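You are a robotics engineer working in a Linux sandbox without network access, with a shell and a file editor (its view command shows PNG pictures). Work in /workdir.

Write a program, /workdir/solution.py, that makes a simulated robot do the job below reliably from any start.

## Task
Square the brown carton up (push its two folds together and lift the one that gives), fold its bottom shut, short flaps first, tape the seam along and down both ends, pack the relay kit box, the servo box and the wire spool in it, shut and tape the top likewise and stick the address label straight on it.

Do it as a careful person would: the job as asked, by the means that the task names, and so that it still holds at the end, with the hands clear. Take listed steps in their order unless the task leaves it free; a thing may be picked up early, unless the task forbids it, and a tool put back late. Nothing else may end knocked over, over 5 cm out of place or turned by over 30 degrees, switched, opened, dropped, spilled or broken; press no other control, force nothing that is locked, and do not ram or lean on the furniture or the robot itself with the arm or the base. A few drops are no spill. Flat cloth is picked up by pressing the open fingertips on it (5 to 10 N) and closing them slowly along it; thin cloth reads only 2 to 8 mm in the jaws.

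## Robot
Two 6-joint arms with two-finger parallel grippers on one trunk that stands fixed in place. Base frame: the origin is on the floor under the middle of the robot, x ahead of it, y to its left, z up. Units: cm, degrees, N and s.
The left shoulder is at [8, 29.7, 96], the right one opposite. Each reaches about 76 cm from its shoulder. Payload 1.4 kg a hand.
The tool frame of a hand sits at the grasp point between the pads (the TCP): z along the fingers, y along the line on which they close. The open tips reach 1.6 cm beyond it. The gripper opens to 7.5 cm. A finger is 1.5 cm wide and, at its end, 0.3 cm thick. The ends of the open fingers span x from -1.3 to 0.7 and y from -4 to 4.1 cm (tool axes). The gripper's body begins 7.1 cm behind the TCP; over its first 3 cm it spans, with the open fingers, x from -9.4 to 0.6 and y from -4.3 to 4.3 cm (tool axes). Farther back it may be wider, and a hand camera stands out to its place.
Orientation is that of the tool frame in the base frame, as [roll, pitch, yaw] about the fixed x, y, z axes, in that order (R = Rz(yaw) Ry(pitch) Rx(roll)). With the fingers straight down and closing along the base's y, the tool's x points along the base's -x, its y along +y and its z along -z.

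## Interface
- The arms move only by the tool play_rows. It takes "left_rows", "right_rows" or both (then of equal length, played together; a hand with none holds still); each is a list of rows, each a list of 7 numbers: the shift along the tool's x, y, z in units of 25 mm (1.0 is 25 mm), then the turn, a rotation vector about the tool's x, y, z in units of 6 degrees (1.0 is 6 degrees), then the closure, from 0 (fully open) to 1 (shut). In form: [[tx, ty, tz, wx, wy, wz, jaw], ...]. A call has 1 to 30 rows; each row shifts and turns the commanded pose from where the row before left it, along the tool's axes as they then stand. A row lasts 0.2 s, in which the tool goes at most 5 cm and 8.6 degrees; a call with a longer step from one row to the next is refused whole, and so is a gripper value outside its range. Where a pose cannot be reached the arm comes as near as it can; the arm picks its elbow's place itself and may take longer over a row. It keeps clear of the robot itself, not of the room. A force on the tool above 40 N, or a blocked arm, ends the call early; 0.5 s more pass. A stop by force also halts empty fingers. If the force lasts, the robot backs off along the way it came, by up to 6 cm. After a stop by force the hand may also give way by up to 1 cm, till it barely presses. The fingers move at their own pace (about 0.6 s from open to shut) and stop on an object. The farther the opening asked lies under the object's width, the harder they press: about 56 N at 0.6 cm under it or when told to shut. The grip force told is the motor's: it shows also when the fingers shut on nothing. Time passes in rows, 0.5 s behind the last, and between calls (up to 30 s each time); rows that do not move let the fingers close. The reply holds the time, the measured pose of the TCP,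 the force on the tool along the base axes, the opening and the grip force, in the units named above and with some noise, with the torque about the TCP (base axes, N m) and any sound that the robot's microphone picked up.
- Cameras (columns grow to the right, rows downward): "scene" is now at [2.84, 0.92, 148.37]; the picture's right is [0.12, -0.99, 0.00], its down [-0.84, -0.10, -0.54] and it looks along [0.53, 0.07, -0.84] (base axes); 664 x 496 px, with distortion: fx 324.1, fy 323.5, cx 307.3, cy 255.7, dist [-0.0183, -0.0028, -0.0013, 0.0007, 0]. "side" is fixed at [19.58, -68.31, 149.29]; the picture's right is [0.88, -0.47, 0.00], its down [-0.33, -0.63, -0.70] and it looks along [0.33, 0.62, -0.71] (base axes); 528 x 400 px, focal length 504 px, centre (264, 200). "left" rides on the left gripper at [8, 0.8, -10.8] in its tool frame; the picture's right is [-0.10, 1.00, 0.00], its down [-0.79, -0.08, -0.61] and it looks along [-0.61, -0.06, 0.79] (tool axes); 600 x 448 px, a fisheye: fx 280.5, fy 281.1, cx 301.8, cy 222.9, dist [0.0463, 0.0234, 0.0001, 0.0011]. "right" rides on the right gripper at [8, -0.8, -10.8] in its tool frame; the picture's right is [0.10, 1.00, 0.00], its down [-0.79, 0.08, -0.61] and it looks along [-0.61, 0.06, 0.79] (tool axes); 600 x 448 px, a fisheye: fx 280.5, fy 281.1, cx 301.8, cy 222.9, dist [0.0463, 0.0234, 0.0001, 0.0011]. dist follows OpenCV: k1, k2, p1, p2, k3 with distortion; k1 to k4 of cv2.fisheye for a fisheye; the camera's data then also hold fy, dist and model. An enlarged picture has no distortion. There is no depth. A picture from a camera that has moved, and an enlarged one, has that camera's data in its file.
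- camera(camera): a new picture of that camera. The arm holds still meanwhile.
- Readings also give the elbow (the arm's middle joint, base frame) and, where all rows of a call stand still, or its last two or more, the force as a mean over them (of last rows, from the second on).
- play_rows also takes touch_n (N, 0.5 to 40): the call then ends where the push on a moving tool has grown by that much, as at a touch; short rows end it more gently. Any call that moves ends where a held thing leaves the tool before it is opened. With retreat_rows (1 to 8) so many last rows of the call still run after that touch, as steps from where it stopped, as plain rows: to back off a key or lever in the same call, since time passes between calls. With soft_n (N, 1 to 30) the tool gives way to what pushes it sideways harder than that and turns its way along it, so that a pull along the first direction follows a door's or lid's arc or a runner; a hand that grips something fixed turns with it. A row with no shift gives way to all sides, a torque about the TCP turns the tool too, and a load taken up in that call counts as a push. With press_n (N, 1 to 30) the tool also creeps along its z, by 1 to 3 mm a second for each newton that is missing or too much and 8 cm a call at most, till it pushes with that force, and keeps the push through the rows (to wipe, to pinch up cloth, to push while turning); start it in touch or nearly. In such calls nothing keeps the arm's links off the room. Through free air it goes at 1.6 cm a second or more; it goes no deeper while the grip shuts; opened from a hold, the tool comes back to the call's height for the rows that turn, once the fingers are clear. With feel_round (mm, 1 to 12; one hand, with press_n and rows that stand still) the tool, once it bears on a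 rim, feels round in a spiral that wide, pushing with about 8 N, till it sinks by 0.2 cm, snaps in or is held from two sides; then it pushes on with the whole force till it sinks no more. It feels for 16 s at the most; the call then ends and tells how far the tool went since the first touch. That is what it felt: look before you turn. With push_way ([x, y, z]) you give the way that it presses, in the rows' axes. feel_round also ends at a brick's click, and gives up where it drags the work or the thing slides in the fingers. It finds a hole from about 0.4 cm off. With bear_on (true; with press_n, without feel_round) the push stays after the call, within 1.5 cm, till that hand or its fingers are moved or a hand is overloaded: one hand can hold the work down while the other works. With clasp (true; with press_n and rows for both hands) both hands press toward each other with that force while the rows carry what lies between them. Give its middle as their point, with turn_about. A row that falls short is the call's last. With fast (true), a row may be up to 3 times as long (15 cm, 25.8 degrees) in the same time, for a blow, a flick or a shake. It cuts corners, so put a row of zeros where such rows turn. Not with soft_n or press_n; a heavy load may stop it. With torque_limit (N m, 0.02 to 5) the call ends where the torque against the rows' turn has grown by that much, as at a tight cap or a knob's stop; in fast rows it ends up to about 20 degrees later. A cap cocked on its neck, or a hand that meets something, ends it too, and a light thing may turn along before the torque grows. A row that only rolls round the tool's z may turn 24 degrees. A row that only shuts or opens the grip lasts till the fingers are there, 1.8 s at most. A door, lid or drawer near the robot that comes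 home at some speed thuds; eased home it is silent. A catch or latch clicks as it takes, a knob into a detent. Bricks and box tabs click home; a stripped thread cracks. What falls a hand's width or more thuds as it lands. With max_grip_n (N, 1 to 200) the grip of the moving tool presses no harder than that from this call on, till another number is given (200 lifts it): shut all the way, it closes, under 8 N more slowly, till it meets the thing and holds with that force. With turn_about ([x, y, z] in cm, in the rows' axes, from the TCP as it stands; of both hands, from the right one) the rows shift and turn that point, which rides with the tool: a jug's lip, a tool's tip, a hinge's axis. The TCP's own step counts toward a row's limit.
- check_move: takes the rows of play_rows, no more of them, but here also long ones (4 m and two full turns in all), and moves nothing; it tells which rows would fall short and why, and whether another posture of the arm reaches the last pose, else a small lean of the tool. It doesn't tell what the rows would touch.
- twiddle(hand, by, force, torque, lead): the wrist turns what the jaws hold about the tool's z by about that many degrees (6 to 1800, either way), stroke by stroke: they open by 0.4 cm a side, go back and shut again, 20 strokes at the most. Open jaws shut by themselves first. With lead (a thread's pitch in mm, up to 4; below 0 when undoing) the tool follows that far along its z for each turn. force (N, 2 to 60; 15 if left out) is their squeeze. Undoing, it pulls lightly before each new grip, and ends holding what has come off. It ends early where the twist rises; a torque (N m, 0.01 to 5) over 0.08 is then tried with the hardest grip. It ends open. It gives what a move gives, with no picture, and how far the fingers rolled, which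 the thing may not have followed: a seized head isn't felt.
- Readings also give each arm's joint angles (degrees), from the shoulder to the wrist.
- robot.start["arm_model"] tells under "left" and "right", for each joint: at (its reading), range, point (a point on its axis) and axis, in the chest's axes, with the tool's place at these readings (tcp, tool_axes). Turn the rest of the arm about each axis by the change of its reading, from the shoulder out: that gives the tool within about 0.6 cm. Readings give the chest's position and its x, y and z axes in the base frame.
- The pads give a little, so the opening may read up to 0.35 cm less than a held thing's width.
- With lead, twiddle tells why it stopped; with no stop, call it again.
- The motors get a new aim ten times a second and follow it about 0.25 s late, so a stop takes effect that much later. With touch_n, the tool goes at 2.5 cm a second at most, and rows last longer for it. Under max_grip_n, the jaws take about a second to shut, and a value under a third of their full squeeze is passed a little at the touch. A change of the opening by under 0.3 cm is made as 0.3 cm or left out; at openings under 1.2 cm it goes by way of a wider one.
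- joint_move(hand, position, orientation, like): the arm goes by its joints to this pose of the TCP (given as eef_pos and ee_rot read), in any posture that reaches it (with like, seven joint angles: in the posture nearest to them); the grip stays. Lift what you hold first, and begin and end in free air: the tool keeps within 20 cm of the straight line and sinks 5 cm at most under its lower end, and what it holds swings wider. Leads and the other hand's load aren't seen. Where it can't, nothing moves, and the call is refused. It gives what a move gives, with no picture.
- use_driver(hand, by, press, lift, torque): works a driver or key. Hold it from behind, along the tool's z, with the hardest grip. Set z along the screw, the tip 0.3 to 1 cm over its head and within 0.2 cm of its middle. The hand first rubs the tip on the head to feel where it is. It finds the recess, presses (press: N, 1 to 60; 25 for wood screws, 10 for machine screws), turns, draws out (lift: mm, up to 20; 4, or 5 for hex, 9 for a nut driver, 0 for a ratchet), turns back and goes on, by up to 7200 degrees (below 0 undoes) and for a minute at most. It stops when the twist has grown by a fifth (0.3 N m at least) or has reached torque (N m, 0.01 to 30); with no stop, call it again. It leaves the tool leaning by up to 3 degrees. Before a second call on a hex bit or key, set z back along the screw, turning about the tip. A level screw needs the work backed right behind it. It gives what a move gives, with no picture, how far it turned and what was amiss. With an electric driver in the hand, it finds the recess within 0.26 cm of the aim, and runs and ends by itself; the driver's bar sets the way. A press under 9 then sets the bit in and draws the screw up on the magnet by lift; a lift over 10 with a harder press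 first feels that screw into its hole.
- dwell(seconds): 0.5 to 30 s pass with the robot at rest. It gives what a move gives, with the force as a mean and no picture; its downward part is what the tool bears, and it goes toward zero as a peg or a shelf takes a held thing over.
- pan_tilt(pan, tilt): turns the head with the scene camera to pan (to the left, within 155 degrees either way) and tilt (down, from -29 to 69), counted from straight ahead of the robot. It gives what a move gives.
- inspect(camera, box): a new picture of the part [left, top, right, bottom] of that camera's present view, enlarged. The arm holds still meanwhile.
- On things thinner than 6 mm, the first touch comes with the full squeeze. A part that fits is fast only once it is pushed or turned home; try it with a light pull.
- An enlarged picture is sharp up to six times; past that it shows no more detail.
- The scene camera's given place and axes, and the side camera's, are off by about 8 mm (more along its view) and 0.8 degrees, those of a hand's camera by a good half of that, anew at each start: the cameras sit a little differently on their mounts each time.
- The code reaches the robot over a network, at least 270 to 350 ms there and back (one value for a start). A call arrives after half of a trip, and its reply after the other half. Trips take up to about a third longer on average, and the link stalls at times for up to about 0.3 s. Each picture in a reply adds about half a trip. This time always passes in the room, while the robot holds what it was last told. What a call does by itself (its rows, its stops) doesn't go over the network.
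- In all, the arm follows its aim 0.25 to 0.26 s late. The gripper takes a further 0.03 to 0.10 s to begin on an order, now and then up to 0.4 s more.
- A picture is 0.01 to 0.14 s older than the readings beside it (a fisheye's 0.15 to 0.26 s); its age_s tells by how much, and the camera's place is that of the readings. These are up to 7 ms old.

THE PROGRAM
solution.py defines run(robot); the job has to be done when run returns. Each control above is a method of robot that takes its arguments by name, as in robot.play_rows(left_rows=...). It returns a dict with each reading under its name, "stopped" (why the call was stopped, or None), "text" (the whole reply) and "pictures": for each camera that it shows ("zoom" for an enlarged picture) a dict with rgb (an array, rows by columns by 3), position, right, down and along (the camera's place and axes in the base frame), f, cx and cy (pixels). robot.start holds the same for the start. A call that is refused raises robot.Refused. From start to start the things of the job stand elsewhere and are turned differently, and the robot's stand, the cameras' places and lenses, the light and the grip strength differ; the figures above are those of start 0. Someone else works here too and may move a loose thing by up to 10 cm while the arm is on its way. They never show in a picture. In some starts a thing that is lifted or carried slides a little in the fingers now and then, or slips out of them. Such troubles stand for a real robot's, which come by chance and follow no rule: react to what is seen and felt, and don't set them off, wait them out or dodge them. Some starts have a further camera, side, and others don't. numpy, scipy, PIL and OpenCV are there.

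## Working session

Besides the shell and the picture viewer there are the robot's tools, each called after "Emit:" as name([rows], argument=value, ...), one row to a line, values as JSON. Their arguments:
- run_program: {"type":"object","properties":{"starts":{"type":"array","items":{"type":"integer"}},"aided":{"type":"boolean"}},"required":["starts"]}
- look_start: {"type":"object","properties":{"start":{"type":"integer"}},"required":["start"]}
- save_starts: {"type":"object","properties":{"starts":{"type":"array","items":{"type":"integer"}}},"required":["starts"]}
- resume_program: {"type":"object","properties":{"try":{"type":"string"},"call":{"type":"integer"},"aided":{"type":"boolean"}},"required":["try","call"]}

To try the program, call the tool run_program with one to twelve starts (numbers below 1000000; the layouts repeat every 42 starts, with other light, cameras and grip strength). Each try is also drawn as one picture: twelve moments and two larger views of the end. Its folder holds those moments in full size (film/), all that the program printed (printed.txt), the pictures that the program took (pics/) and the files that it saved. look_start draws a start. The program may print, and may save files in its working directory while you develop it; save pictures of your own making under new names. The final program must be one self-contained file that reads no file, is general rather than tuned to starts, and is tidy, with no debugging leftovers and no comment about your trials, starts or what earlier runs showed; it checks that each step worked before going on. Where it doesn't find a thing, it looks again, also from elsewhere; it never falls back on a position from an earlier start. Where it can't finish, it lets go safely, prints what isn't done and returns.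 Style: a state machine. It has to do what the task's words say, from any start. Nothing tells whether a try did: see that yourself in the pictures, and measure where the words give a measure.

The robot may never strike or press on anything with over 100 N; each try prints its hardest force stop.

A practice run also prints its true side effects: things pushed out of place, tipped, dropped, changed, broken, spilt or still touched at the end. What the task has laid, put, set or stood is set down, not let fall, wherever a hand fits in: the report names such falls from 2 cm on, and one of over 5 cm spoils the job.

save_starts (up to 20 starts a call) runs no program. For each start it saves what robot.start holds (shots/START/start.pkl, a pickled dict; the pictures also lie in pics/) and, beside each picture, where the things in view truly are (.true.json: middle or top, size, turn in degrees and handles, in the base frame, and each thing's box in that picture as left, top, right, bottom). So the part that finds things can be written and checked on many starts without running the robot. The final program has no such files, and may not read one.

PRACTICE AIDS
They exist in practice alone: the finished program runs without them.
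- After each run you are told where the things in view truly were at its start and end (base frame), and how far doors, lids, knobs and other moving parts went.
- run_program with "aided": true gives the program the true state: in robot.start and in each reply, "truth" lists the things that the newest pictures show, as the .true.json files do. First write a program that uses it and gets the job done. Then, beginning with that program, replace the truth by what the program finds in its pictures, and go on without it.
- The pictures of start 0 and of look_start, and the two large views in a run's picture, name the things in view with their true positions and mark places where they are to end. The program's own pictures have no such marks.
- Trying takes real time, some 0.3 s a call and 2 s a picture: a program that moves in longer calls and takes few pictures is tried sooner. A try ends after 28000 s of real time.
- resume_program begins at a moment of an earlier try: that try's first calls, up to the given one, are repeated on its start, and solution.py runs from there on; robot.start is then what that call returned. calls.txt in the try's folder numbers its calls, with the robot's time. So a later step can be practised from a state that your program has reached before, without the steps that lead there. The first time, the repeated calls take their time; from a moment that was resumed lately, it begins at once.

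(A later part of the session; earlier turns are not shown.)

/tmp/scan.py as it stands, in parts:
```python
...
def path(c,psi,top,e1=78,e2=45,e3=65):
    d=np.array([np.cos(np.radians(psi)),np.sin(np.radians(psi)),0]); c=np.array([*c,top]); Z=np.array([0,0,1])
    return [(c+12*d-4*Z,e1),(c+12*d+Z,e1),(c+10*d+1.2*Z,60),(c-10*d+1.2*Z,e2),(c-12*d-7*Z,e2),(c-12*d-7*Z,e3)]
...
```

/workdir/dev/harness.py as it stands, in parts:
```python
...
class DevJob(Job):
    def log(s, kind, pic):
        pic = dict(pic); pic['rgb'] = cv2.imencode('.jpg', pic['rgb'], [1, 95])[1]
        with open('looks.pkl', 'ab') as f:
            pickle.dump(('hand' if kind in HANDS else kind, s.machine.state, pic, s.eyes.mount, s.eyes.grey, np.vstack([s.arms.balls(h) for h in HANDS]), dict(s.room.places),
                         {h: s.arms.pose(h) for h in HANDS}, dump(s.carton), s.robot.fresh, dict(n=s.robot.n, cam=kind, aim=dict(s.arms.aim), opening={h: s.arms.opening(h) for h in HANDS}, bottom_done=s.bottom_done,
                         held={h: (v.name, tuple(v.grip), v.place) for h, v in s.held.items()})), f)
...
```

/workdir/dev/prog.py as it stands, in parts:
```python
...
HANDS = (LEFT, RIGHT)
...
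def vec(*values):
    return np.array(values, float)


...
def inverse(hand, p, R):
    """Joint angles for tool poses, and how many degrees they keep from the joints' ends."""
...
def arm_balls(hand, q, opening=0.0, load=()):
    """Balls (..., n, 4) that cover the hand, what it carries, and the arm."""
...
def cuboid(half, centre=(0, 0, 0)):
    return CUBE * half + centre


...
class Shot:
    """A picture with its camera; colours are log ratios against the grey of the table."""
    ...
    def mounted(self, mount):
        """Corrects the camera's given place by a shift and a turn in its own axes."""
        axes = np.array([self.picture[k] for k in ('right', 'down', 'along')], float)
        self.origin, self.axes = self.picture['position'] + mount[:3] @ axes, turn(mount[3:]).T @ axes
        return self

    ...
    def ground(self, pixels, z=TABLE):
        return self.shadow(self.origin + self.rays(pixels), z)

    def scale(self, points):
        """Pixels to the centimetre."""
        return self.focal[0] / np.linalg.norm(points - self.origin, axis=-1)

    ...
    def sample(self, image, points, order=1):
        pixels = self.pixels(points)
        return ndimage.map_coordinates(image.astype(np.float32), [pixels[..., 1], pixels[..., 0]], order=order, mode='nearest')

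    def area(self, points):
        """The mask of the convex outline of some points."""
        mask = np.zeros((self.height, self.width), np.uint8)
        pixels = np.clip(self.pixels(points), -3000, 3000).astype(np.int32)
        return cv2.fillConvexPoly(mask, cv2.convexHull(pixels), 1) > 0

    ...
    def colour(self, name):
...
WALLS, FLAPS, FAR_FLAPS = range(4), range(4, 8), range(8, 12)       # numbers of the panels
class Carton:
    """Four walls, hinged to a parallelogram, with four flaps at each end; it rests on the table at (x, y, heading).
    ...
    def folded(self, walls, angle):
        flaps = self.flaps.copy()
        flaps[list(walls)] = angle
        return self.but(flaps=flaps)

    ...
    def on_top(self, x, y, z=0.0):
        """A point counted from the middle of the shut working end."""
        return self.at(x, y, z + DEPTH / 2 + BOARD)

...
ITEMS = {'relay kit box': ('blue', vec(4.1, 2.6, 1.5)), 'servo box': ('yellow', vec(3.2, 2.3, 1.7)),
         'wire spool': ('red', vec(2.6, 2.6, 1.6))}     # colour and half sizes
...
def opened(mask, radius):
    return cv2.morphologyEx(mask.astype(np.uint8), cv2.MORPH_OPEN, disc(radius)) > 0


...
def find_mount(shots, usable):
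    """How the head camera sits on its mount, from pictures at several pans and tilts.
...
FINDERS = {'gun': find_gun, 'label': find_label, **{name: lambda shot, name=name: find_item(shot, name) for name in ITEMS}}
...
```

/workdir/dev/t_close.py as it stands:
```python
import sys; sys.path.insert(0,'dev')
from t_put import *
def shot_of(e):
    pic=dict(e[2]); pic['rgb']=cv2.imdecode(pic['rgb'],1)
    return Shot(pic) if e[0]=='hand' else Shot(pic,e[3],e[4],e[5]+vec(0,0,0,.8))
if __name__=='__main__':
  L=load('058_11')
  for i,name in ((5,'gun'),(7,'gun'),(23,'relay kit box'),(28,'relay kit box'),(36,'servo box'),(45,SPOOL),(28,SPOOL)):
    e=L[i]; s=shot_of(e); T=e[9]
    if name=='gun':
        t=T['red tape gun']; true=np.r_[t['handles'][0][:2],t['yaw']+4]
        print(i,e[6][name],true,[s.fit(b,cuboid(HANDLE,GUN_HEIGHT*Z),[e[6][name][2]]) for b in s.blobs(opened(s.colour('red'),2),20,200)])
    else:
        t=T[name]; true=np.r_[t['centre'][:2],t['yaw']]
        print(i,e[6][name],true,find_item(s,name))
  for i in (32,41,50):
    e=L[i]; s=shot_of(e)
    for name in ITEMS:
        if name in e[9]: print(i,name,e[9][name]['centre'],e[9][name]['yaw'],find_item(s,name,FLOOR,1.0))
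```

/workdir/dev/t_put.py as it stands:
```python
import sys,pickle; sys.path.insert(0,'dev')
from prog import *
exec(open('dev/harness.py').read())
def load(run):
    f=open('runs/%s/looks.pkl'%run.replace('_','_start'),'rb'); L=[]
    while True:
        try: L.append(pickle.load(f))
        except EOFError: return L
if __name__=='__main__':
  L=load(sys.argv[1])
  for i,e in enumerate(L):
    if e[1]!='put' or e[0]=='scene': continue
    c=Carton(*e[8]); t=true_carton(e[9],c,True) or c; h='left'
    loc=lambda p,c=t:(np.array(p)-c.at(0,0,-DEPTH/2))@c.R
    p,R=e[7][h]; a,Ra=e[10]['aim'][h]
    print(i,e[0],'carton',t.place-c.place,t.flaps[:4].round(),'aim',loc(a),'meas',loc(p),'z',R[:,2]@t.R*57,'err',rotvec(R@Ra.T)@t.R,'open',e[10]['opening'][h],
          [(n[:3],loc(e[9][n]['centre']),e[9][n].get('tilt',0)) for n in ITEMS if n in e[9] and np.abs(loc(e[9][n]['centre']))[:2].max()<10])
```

```bash
cd /workdir; cat > dev/t_surv.py <<'E'
import sys; sys.path[:0]=['/workdir/dev']
from prog import *
import pickle
np.set_printoptions(precision=1,suppress=True,linewidth=170,legacy='1.25')
def shots_of(s):
    L=pickle.load(open('runs/051_start%d/log.pkl'%s,'rb')); balls=np.vstack([arm_balls(h,inverse(h,*L[0][1][h])[0],7.5) for h in HANDS])+vec(0,0,0,.8)
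    S=[]; g=None; T={}
    for k in (0,3,2,1):
        S.append(Shot(L[k][3]['scene'],grey=g,arms=balls)); g=S[-1].grey
        for t in L[k][2]: T.setdefault(t['name'],t)
    m=find_mount(S,S[0].free)
    return [x.mounted(m) for x in S],T
if __name__=='__main__':
  ims=[]
  for s in (9,21,27,40):
    S,T=shots_of(s)
    for name,f in {'carton':find_flat,**FINDERS}.items():
        t=T.get({'carton':'brown carton inside','gun':'red tape gun','label':'address label'}.get(name,name),{})
        print(s,name,t.get('handles',[t.get('centre')])[0],t.get('yaw'),[f(x) for x in S])
    ims+=[S[0].picture['rgb'][:,:,::-1]]
  cv2.imwrite('view/m.png',np.vstack([np.hstack(ims[:2]),np.hstack(ims[2:])]))
E
python3 dev/t_surv.py
```

```text
9 carton None -53.0 [array([ 52.8,  26.2, -51.1]), array([ 53. ,  26.2, -50.9]), array([ 52.6,  26.4, -51.3]), None]
9 gun None None [array([66.6, -3.3, 33.9]), array([67.3, -3.7, 37.2]), array([66.5, -3.2, 34.4]), array([66.8, -3.9, 37.2])]
9 label [35.1, 53.1, 81.5] -54.0 [array([35.3, 52.7, 35.9]), array([35.5, 52.8, 36.4]), array([35.1, 52.8, 35.7]), None]
9 relay kit box [7.1, 47.0, 75.5] -60.0 [None, None, None, None]
9 servo box [21.8, 30.8, 75.7] 42.0 [array([22. , 30.6, 40.7]), None, array([21.8, 30.7, 41.4]), array([21.9, 30.4, 41.2])]
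9 wire spool [21.8, 45.7, 75.6] 102.0 [None, None, None, None]
21 carton None -132.0 [None, None, None, None]
21 gun None None [None, None, None, None]
21 label [60.2, -23.6, 81.5] -125.0 [array([ 60.2, -23.4, -34.4]), array([ 60.5, -23.4, -34.9]), array([ 59.9, -23.2, -33.6]), array([ 60. , -23.6, -34.4])]
21 relay kit box [47.8, -8.3, 75.5] -79.0 [array([ 47.7,  -8.2, 102.6]), array([ 48. ,  -8.2, 101.3]), array([ 47.6,  -8. , 102.1]), array([ 47.6,  -8.4, 101.7])]
21 servo box [64.2, -5.1, 75.7] 149.0 [array([ 63.8,  -4.9, 150. ]), array([ 64.4,  -4.9, 149.1]), array([ 63.7,  -4.7, 149.7]), array([ 64.3,  -5.2, 150. ])]
21 wire spool [56.4, 0.8, 75.6] -105.0 [array([ 56.3,   0.9, 152.5]), array([56.5,  0.9, 75. ]), array([ 56.1,   1.1, 165. ]), array([ 56.2,   0.6, 132.5])]
27 carton None -26.0 [array([ 54.9,  20. , -25.4]), array([ 55.2,  19.8, -24.8]), array([ 54.9,  20. , -24.9]), array([ 54.9,  19.5, -24.6])]
27 gun None None [array([71.5,  1.1, 50.1]), array([72.6,  0.7, 54.8]), array([71.4,  1.2, 50.5]), array([71.5,  0.8, 50.9])]
27 label [42.4, 52.9, 81.5] -72.0 [array([42.6, 52.5, 18.4]), array([42.7, 52.6, 19.6]), array([42.5, 52.6, 18.2]), None]
27 relay kit box [18.9, 44.7, 75.5] -36.0 [None, None, None, None]
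27 servo box [25.6, 34.9, 75.7] 122.0 [array([ 25.8,  34.6, 121.1]), None, array([ 25.6,  34.6, 120. ]), array([ 25.7,  34.4, 121.3])]
27 wire spool [32.7, 47.5, 75.6] 126.0 [array([32.9, 47.2,  2.5]), array([33.1, 47.3, 17.5]), array([ 32.8,  47.3, -10. ]), None]
40 carton None -97.0 [array([ 38.3,  -5.1, -96.8]), None, array([ 38. ,  -5. , -96.3]), array([ 38.1,  -5.2, -96.6])]
40 gun None None [array([ 28.4, -43.2,  20.5]), None, array([ 28.2, -43. ,  20.3]), array([ 28.3, -43.4,  20.4])]
40 label [45.4, 28.8, 81.5] -101.0 [array([ 45.5,  28.5, -11.2]), array([ 45.9,  28.7, -11. ]), array([ 45.3,  28.8, -10.6]), array([ 45.3,  28.2, -10.7])]
40 relay kit box [34.1, 21.4, 75.5] 162.0 [array([ 34.4,  21.2, 162.3]), None, array([ 34.2,  21.4, 163.2]), array([ 34.2,  20.9, 163.3])]
40 servo box [33.3, 32.9, 75.7] -94.0 [array([33.6, 32.6, 86.9]), array([33.9, 32.6, 86.9]), array([33.4, 32.7, 86.6]), array([33.4, 32.3, 86.3])]
40 wire spool [21.5, 30.6, 75.6] 92.0 [array([ 41.6, -39.2, 113.9]), None, array([ 41.5, -39.2, 113.7]), array([ 41.5, -39.3, 138.8])]
```

View /workdir/view/m.png

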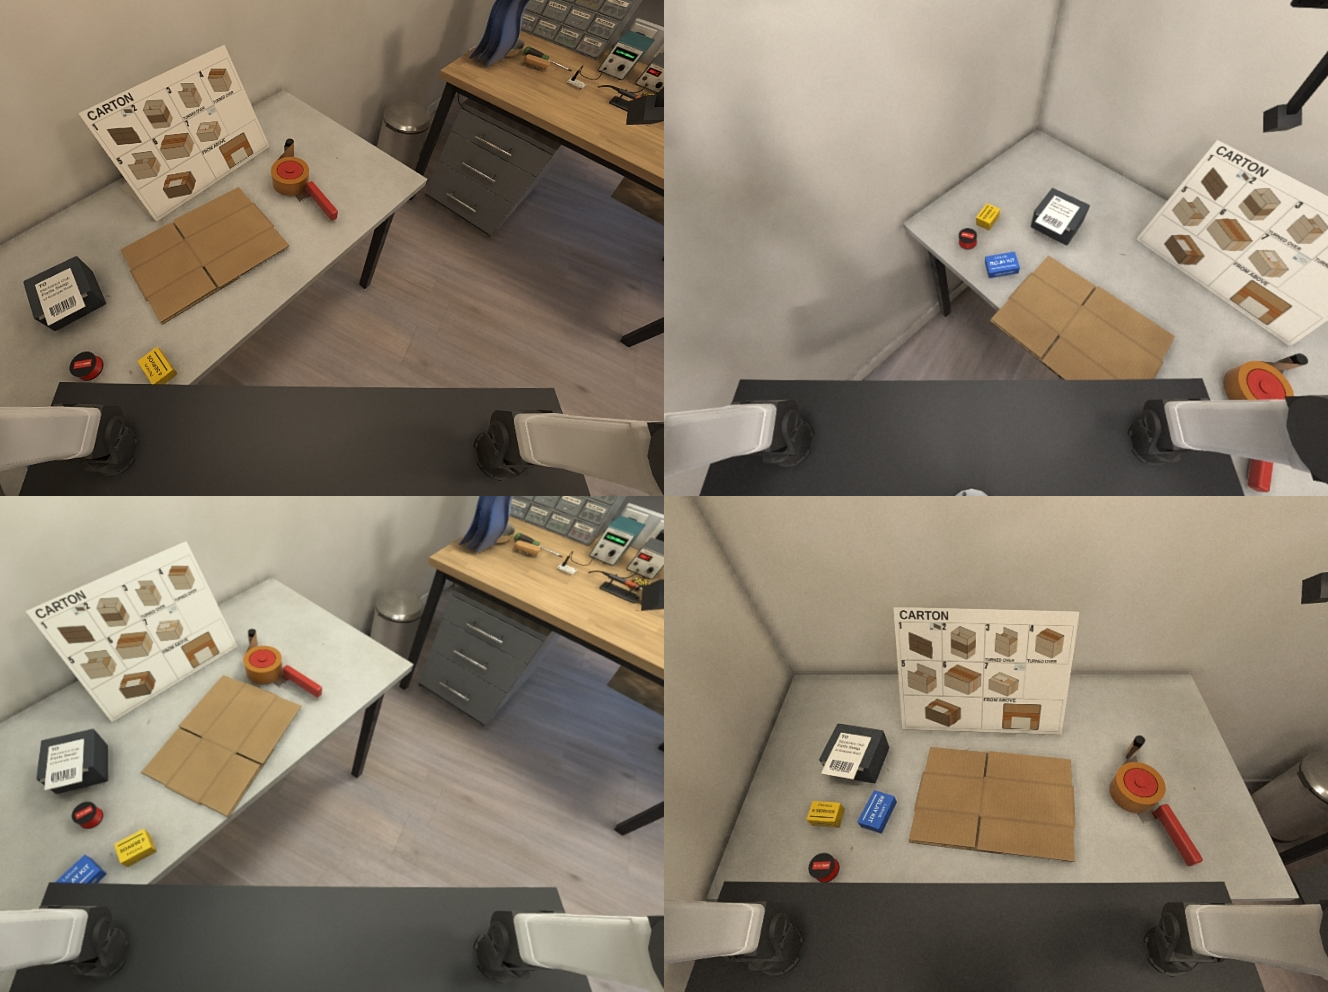

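```bash
cd /workdir; python3 - <<'E'
import sys; sys.path[:0]=['/workdir/dev']
from t_surv import *
from t_close import *
for s,px in ((40,[(722-664,883-496),(1224-664,883-496)]),(9,[(60,382),(555,388)]),(21,[(740-664,379),(1203-664,379)])):
    S,T=shots_of(s)
    for z in (85,85.7,86.5): print(s,z,S[0].ground(np.array(px,float),z).ravel())
L=load('059_11'); e=L[6]; s=shot_of(e); c=Carton(vec(41.6,-12.7,-48.3)).folded(WALLS,90)
np.set_printoptions(precision=2,linewidth=200)
for x in (-9,0,9):
    P=np.array([c.on_top(x,y) for y in np.arange(-4,4.1,.5)]); print(s.sample(s.red,P),s.sample(s.blue,P),s.sample(s.colour('tape'),P,0),sep='\n')
P=np.array([c.on_top(-10.85,y,-2) for y in np.arange(-4,4.1,.5)]); print(s.sample(s.red,P),s.sample(s.blue,P),s.sample(s.colour('tape'),P,0),sep='\n')
L=load('058_11')
for i in (30,32,41,50):
    e=L[i]; s=shot_of(e); c=Carton(*e[8]); A=s.area(c.centre+cuboid(vec(9.5,6.5,1.5),-3*Z)@c.R.T); k=s.scale(c.centre-3*Z)**2
    print(i,[(n[:3],round((opened(s.colour(ITEMS[n][0]),1)&A).sum()/k,1)) for n in ITEMS])
E
```

```text
40 85 [ 16.5  43.5  16.5 -43.4]
40 85.7 [ 16.3  43.   16.4 -42.9]
40 86.5 [ 16.2  42.4  16.2 -42.4]
9 85 [ 16.6  43.2  16.6 -43.9]
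9 85.7 [ 16.5  42.7  16.5 -43.4]
9 86.5 [ 16.3  42.2  16.3 -42.8]
21 85 [ 16.6  43.5  16.4 -43.6]
21 85.7 [ 16.5  43.   16.2 -43.1]
21 86.5 [ 16.3  42.4  16.  -42.5]
[0.18 0.17 0.17 0.21 0.37 0.36 0.37 0.37 0.37 0.37 0.36 0.37 0.38 0.22 0.18 0.16 0.17]
[-0.29 -0.27 -0.27 -0.33 -0.64 -0.65 -0.65 -0.66 -0.65 -0.64 -0.65 -0.66 -0.66 -0.3  -0.31 -0.28 -0.27]
[0. 0. 0. 0. 1. 1. 1. 1. 1. 1. 1. 1. 1. 0. 0. 0. 0.]
[0.16 0.16 0.18 0.21 0.37 0.37 0.37 0.37 0.36 0.36 0.37 0.37 0.39 0.18 0.17 0.18 0.17]
[-0.28 -0.28 -0.27 -0.37 -0.66 -0.68 -0.68 -0.68 -0.66 -0.67 -0.67 -0.67 -0.64 -0.36 -0.29 -0.29 -0.3 ]
[0. 0. 0. 0. 1. 1. 1. 1. 1. 1. 1. 1. 1. 0. 0. 0. 0.]
[0.16 0.16 0.17 0.24 0.38 0.37 0.37 0.38 0.37 0.37 0.36 0.36 0.35 0.18 0.18 0.16 0.17]
[-0.27 -0.28 -0.29 -0.36 -0.68 -0.68 -0.68 -0.68 -0.67 -0.68 -0.66 -0.69 -0.69 -0.3  -0.27 -0.28 -0.27]
[0. 0. 0. 0. 1. 1. 1. 1. 1. 1. 1. 1. 1. 0. 0. 0. 0.]
[0.2  0.2  0.22 0.21 0.27 0.23 0.25 0.23 0.24 0.23 0.25 0.26 0.23 0.2  0.19 0.19 0.19]
[-0.28 -0.31 -0.31 -0.3  -0.27 -0.29 -0.25 -0.25 -0.26 -0.24 -0.26 -0.24 -0.26 -0.3  -0.25 -0.27 -0.29]
[0. 0. 0. 0. 0. 0. 0. 0. 0. 0. 0. 0. 0. 0. 0. 0. 0.]
30 [('rel', 73.5), ('ser', 0.0), ('wir', 0.0)]
32 [('rel', 39.4), ('ser', 0.0), ('wir', 0.0)]
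41 [('rel', 36.1), ('ser', 27.2), ('wir', 0.0)]
50 [('rel', 41.8), ('ser', 5.0), ('wir', 6.0)]
```

```bash
cd /workdir; ls; wc -l src/*
```

```text
dev
pics
runs
shots
solution.py
src
start0
tools
view
   128 src/a_geom.py
   109 src/b_arm.py
   177 src/c_motion.py
   155 src/d_shot.py
    82 src/e_carton.py
   125 src/e_fit.py
   113 src/e_things.py
    39 src/f_calibrate.py
   104 src/g_room.py
   203 src/h_plans.py
   220 src/h_tools.py
    36 src/i_eyes.py
   261 src/j_worker.py
   338 src/k_job.py
    30 src/l_run.py
  2120 total
```

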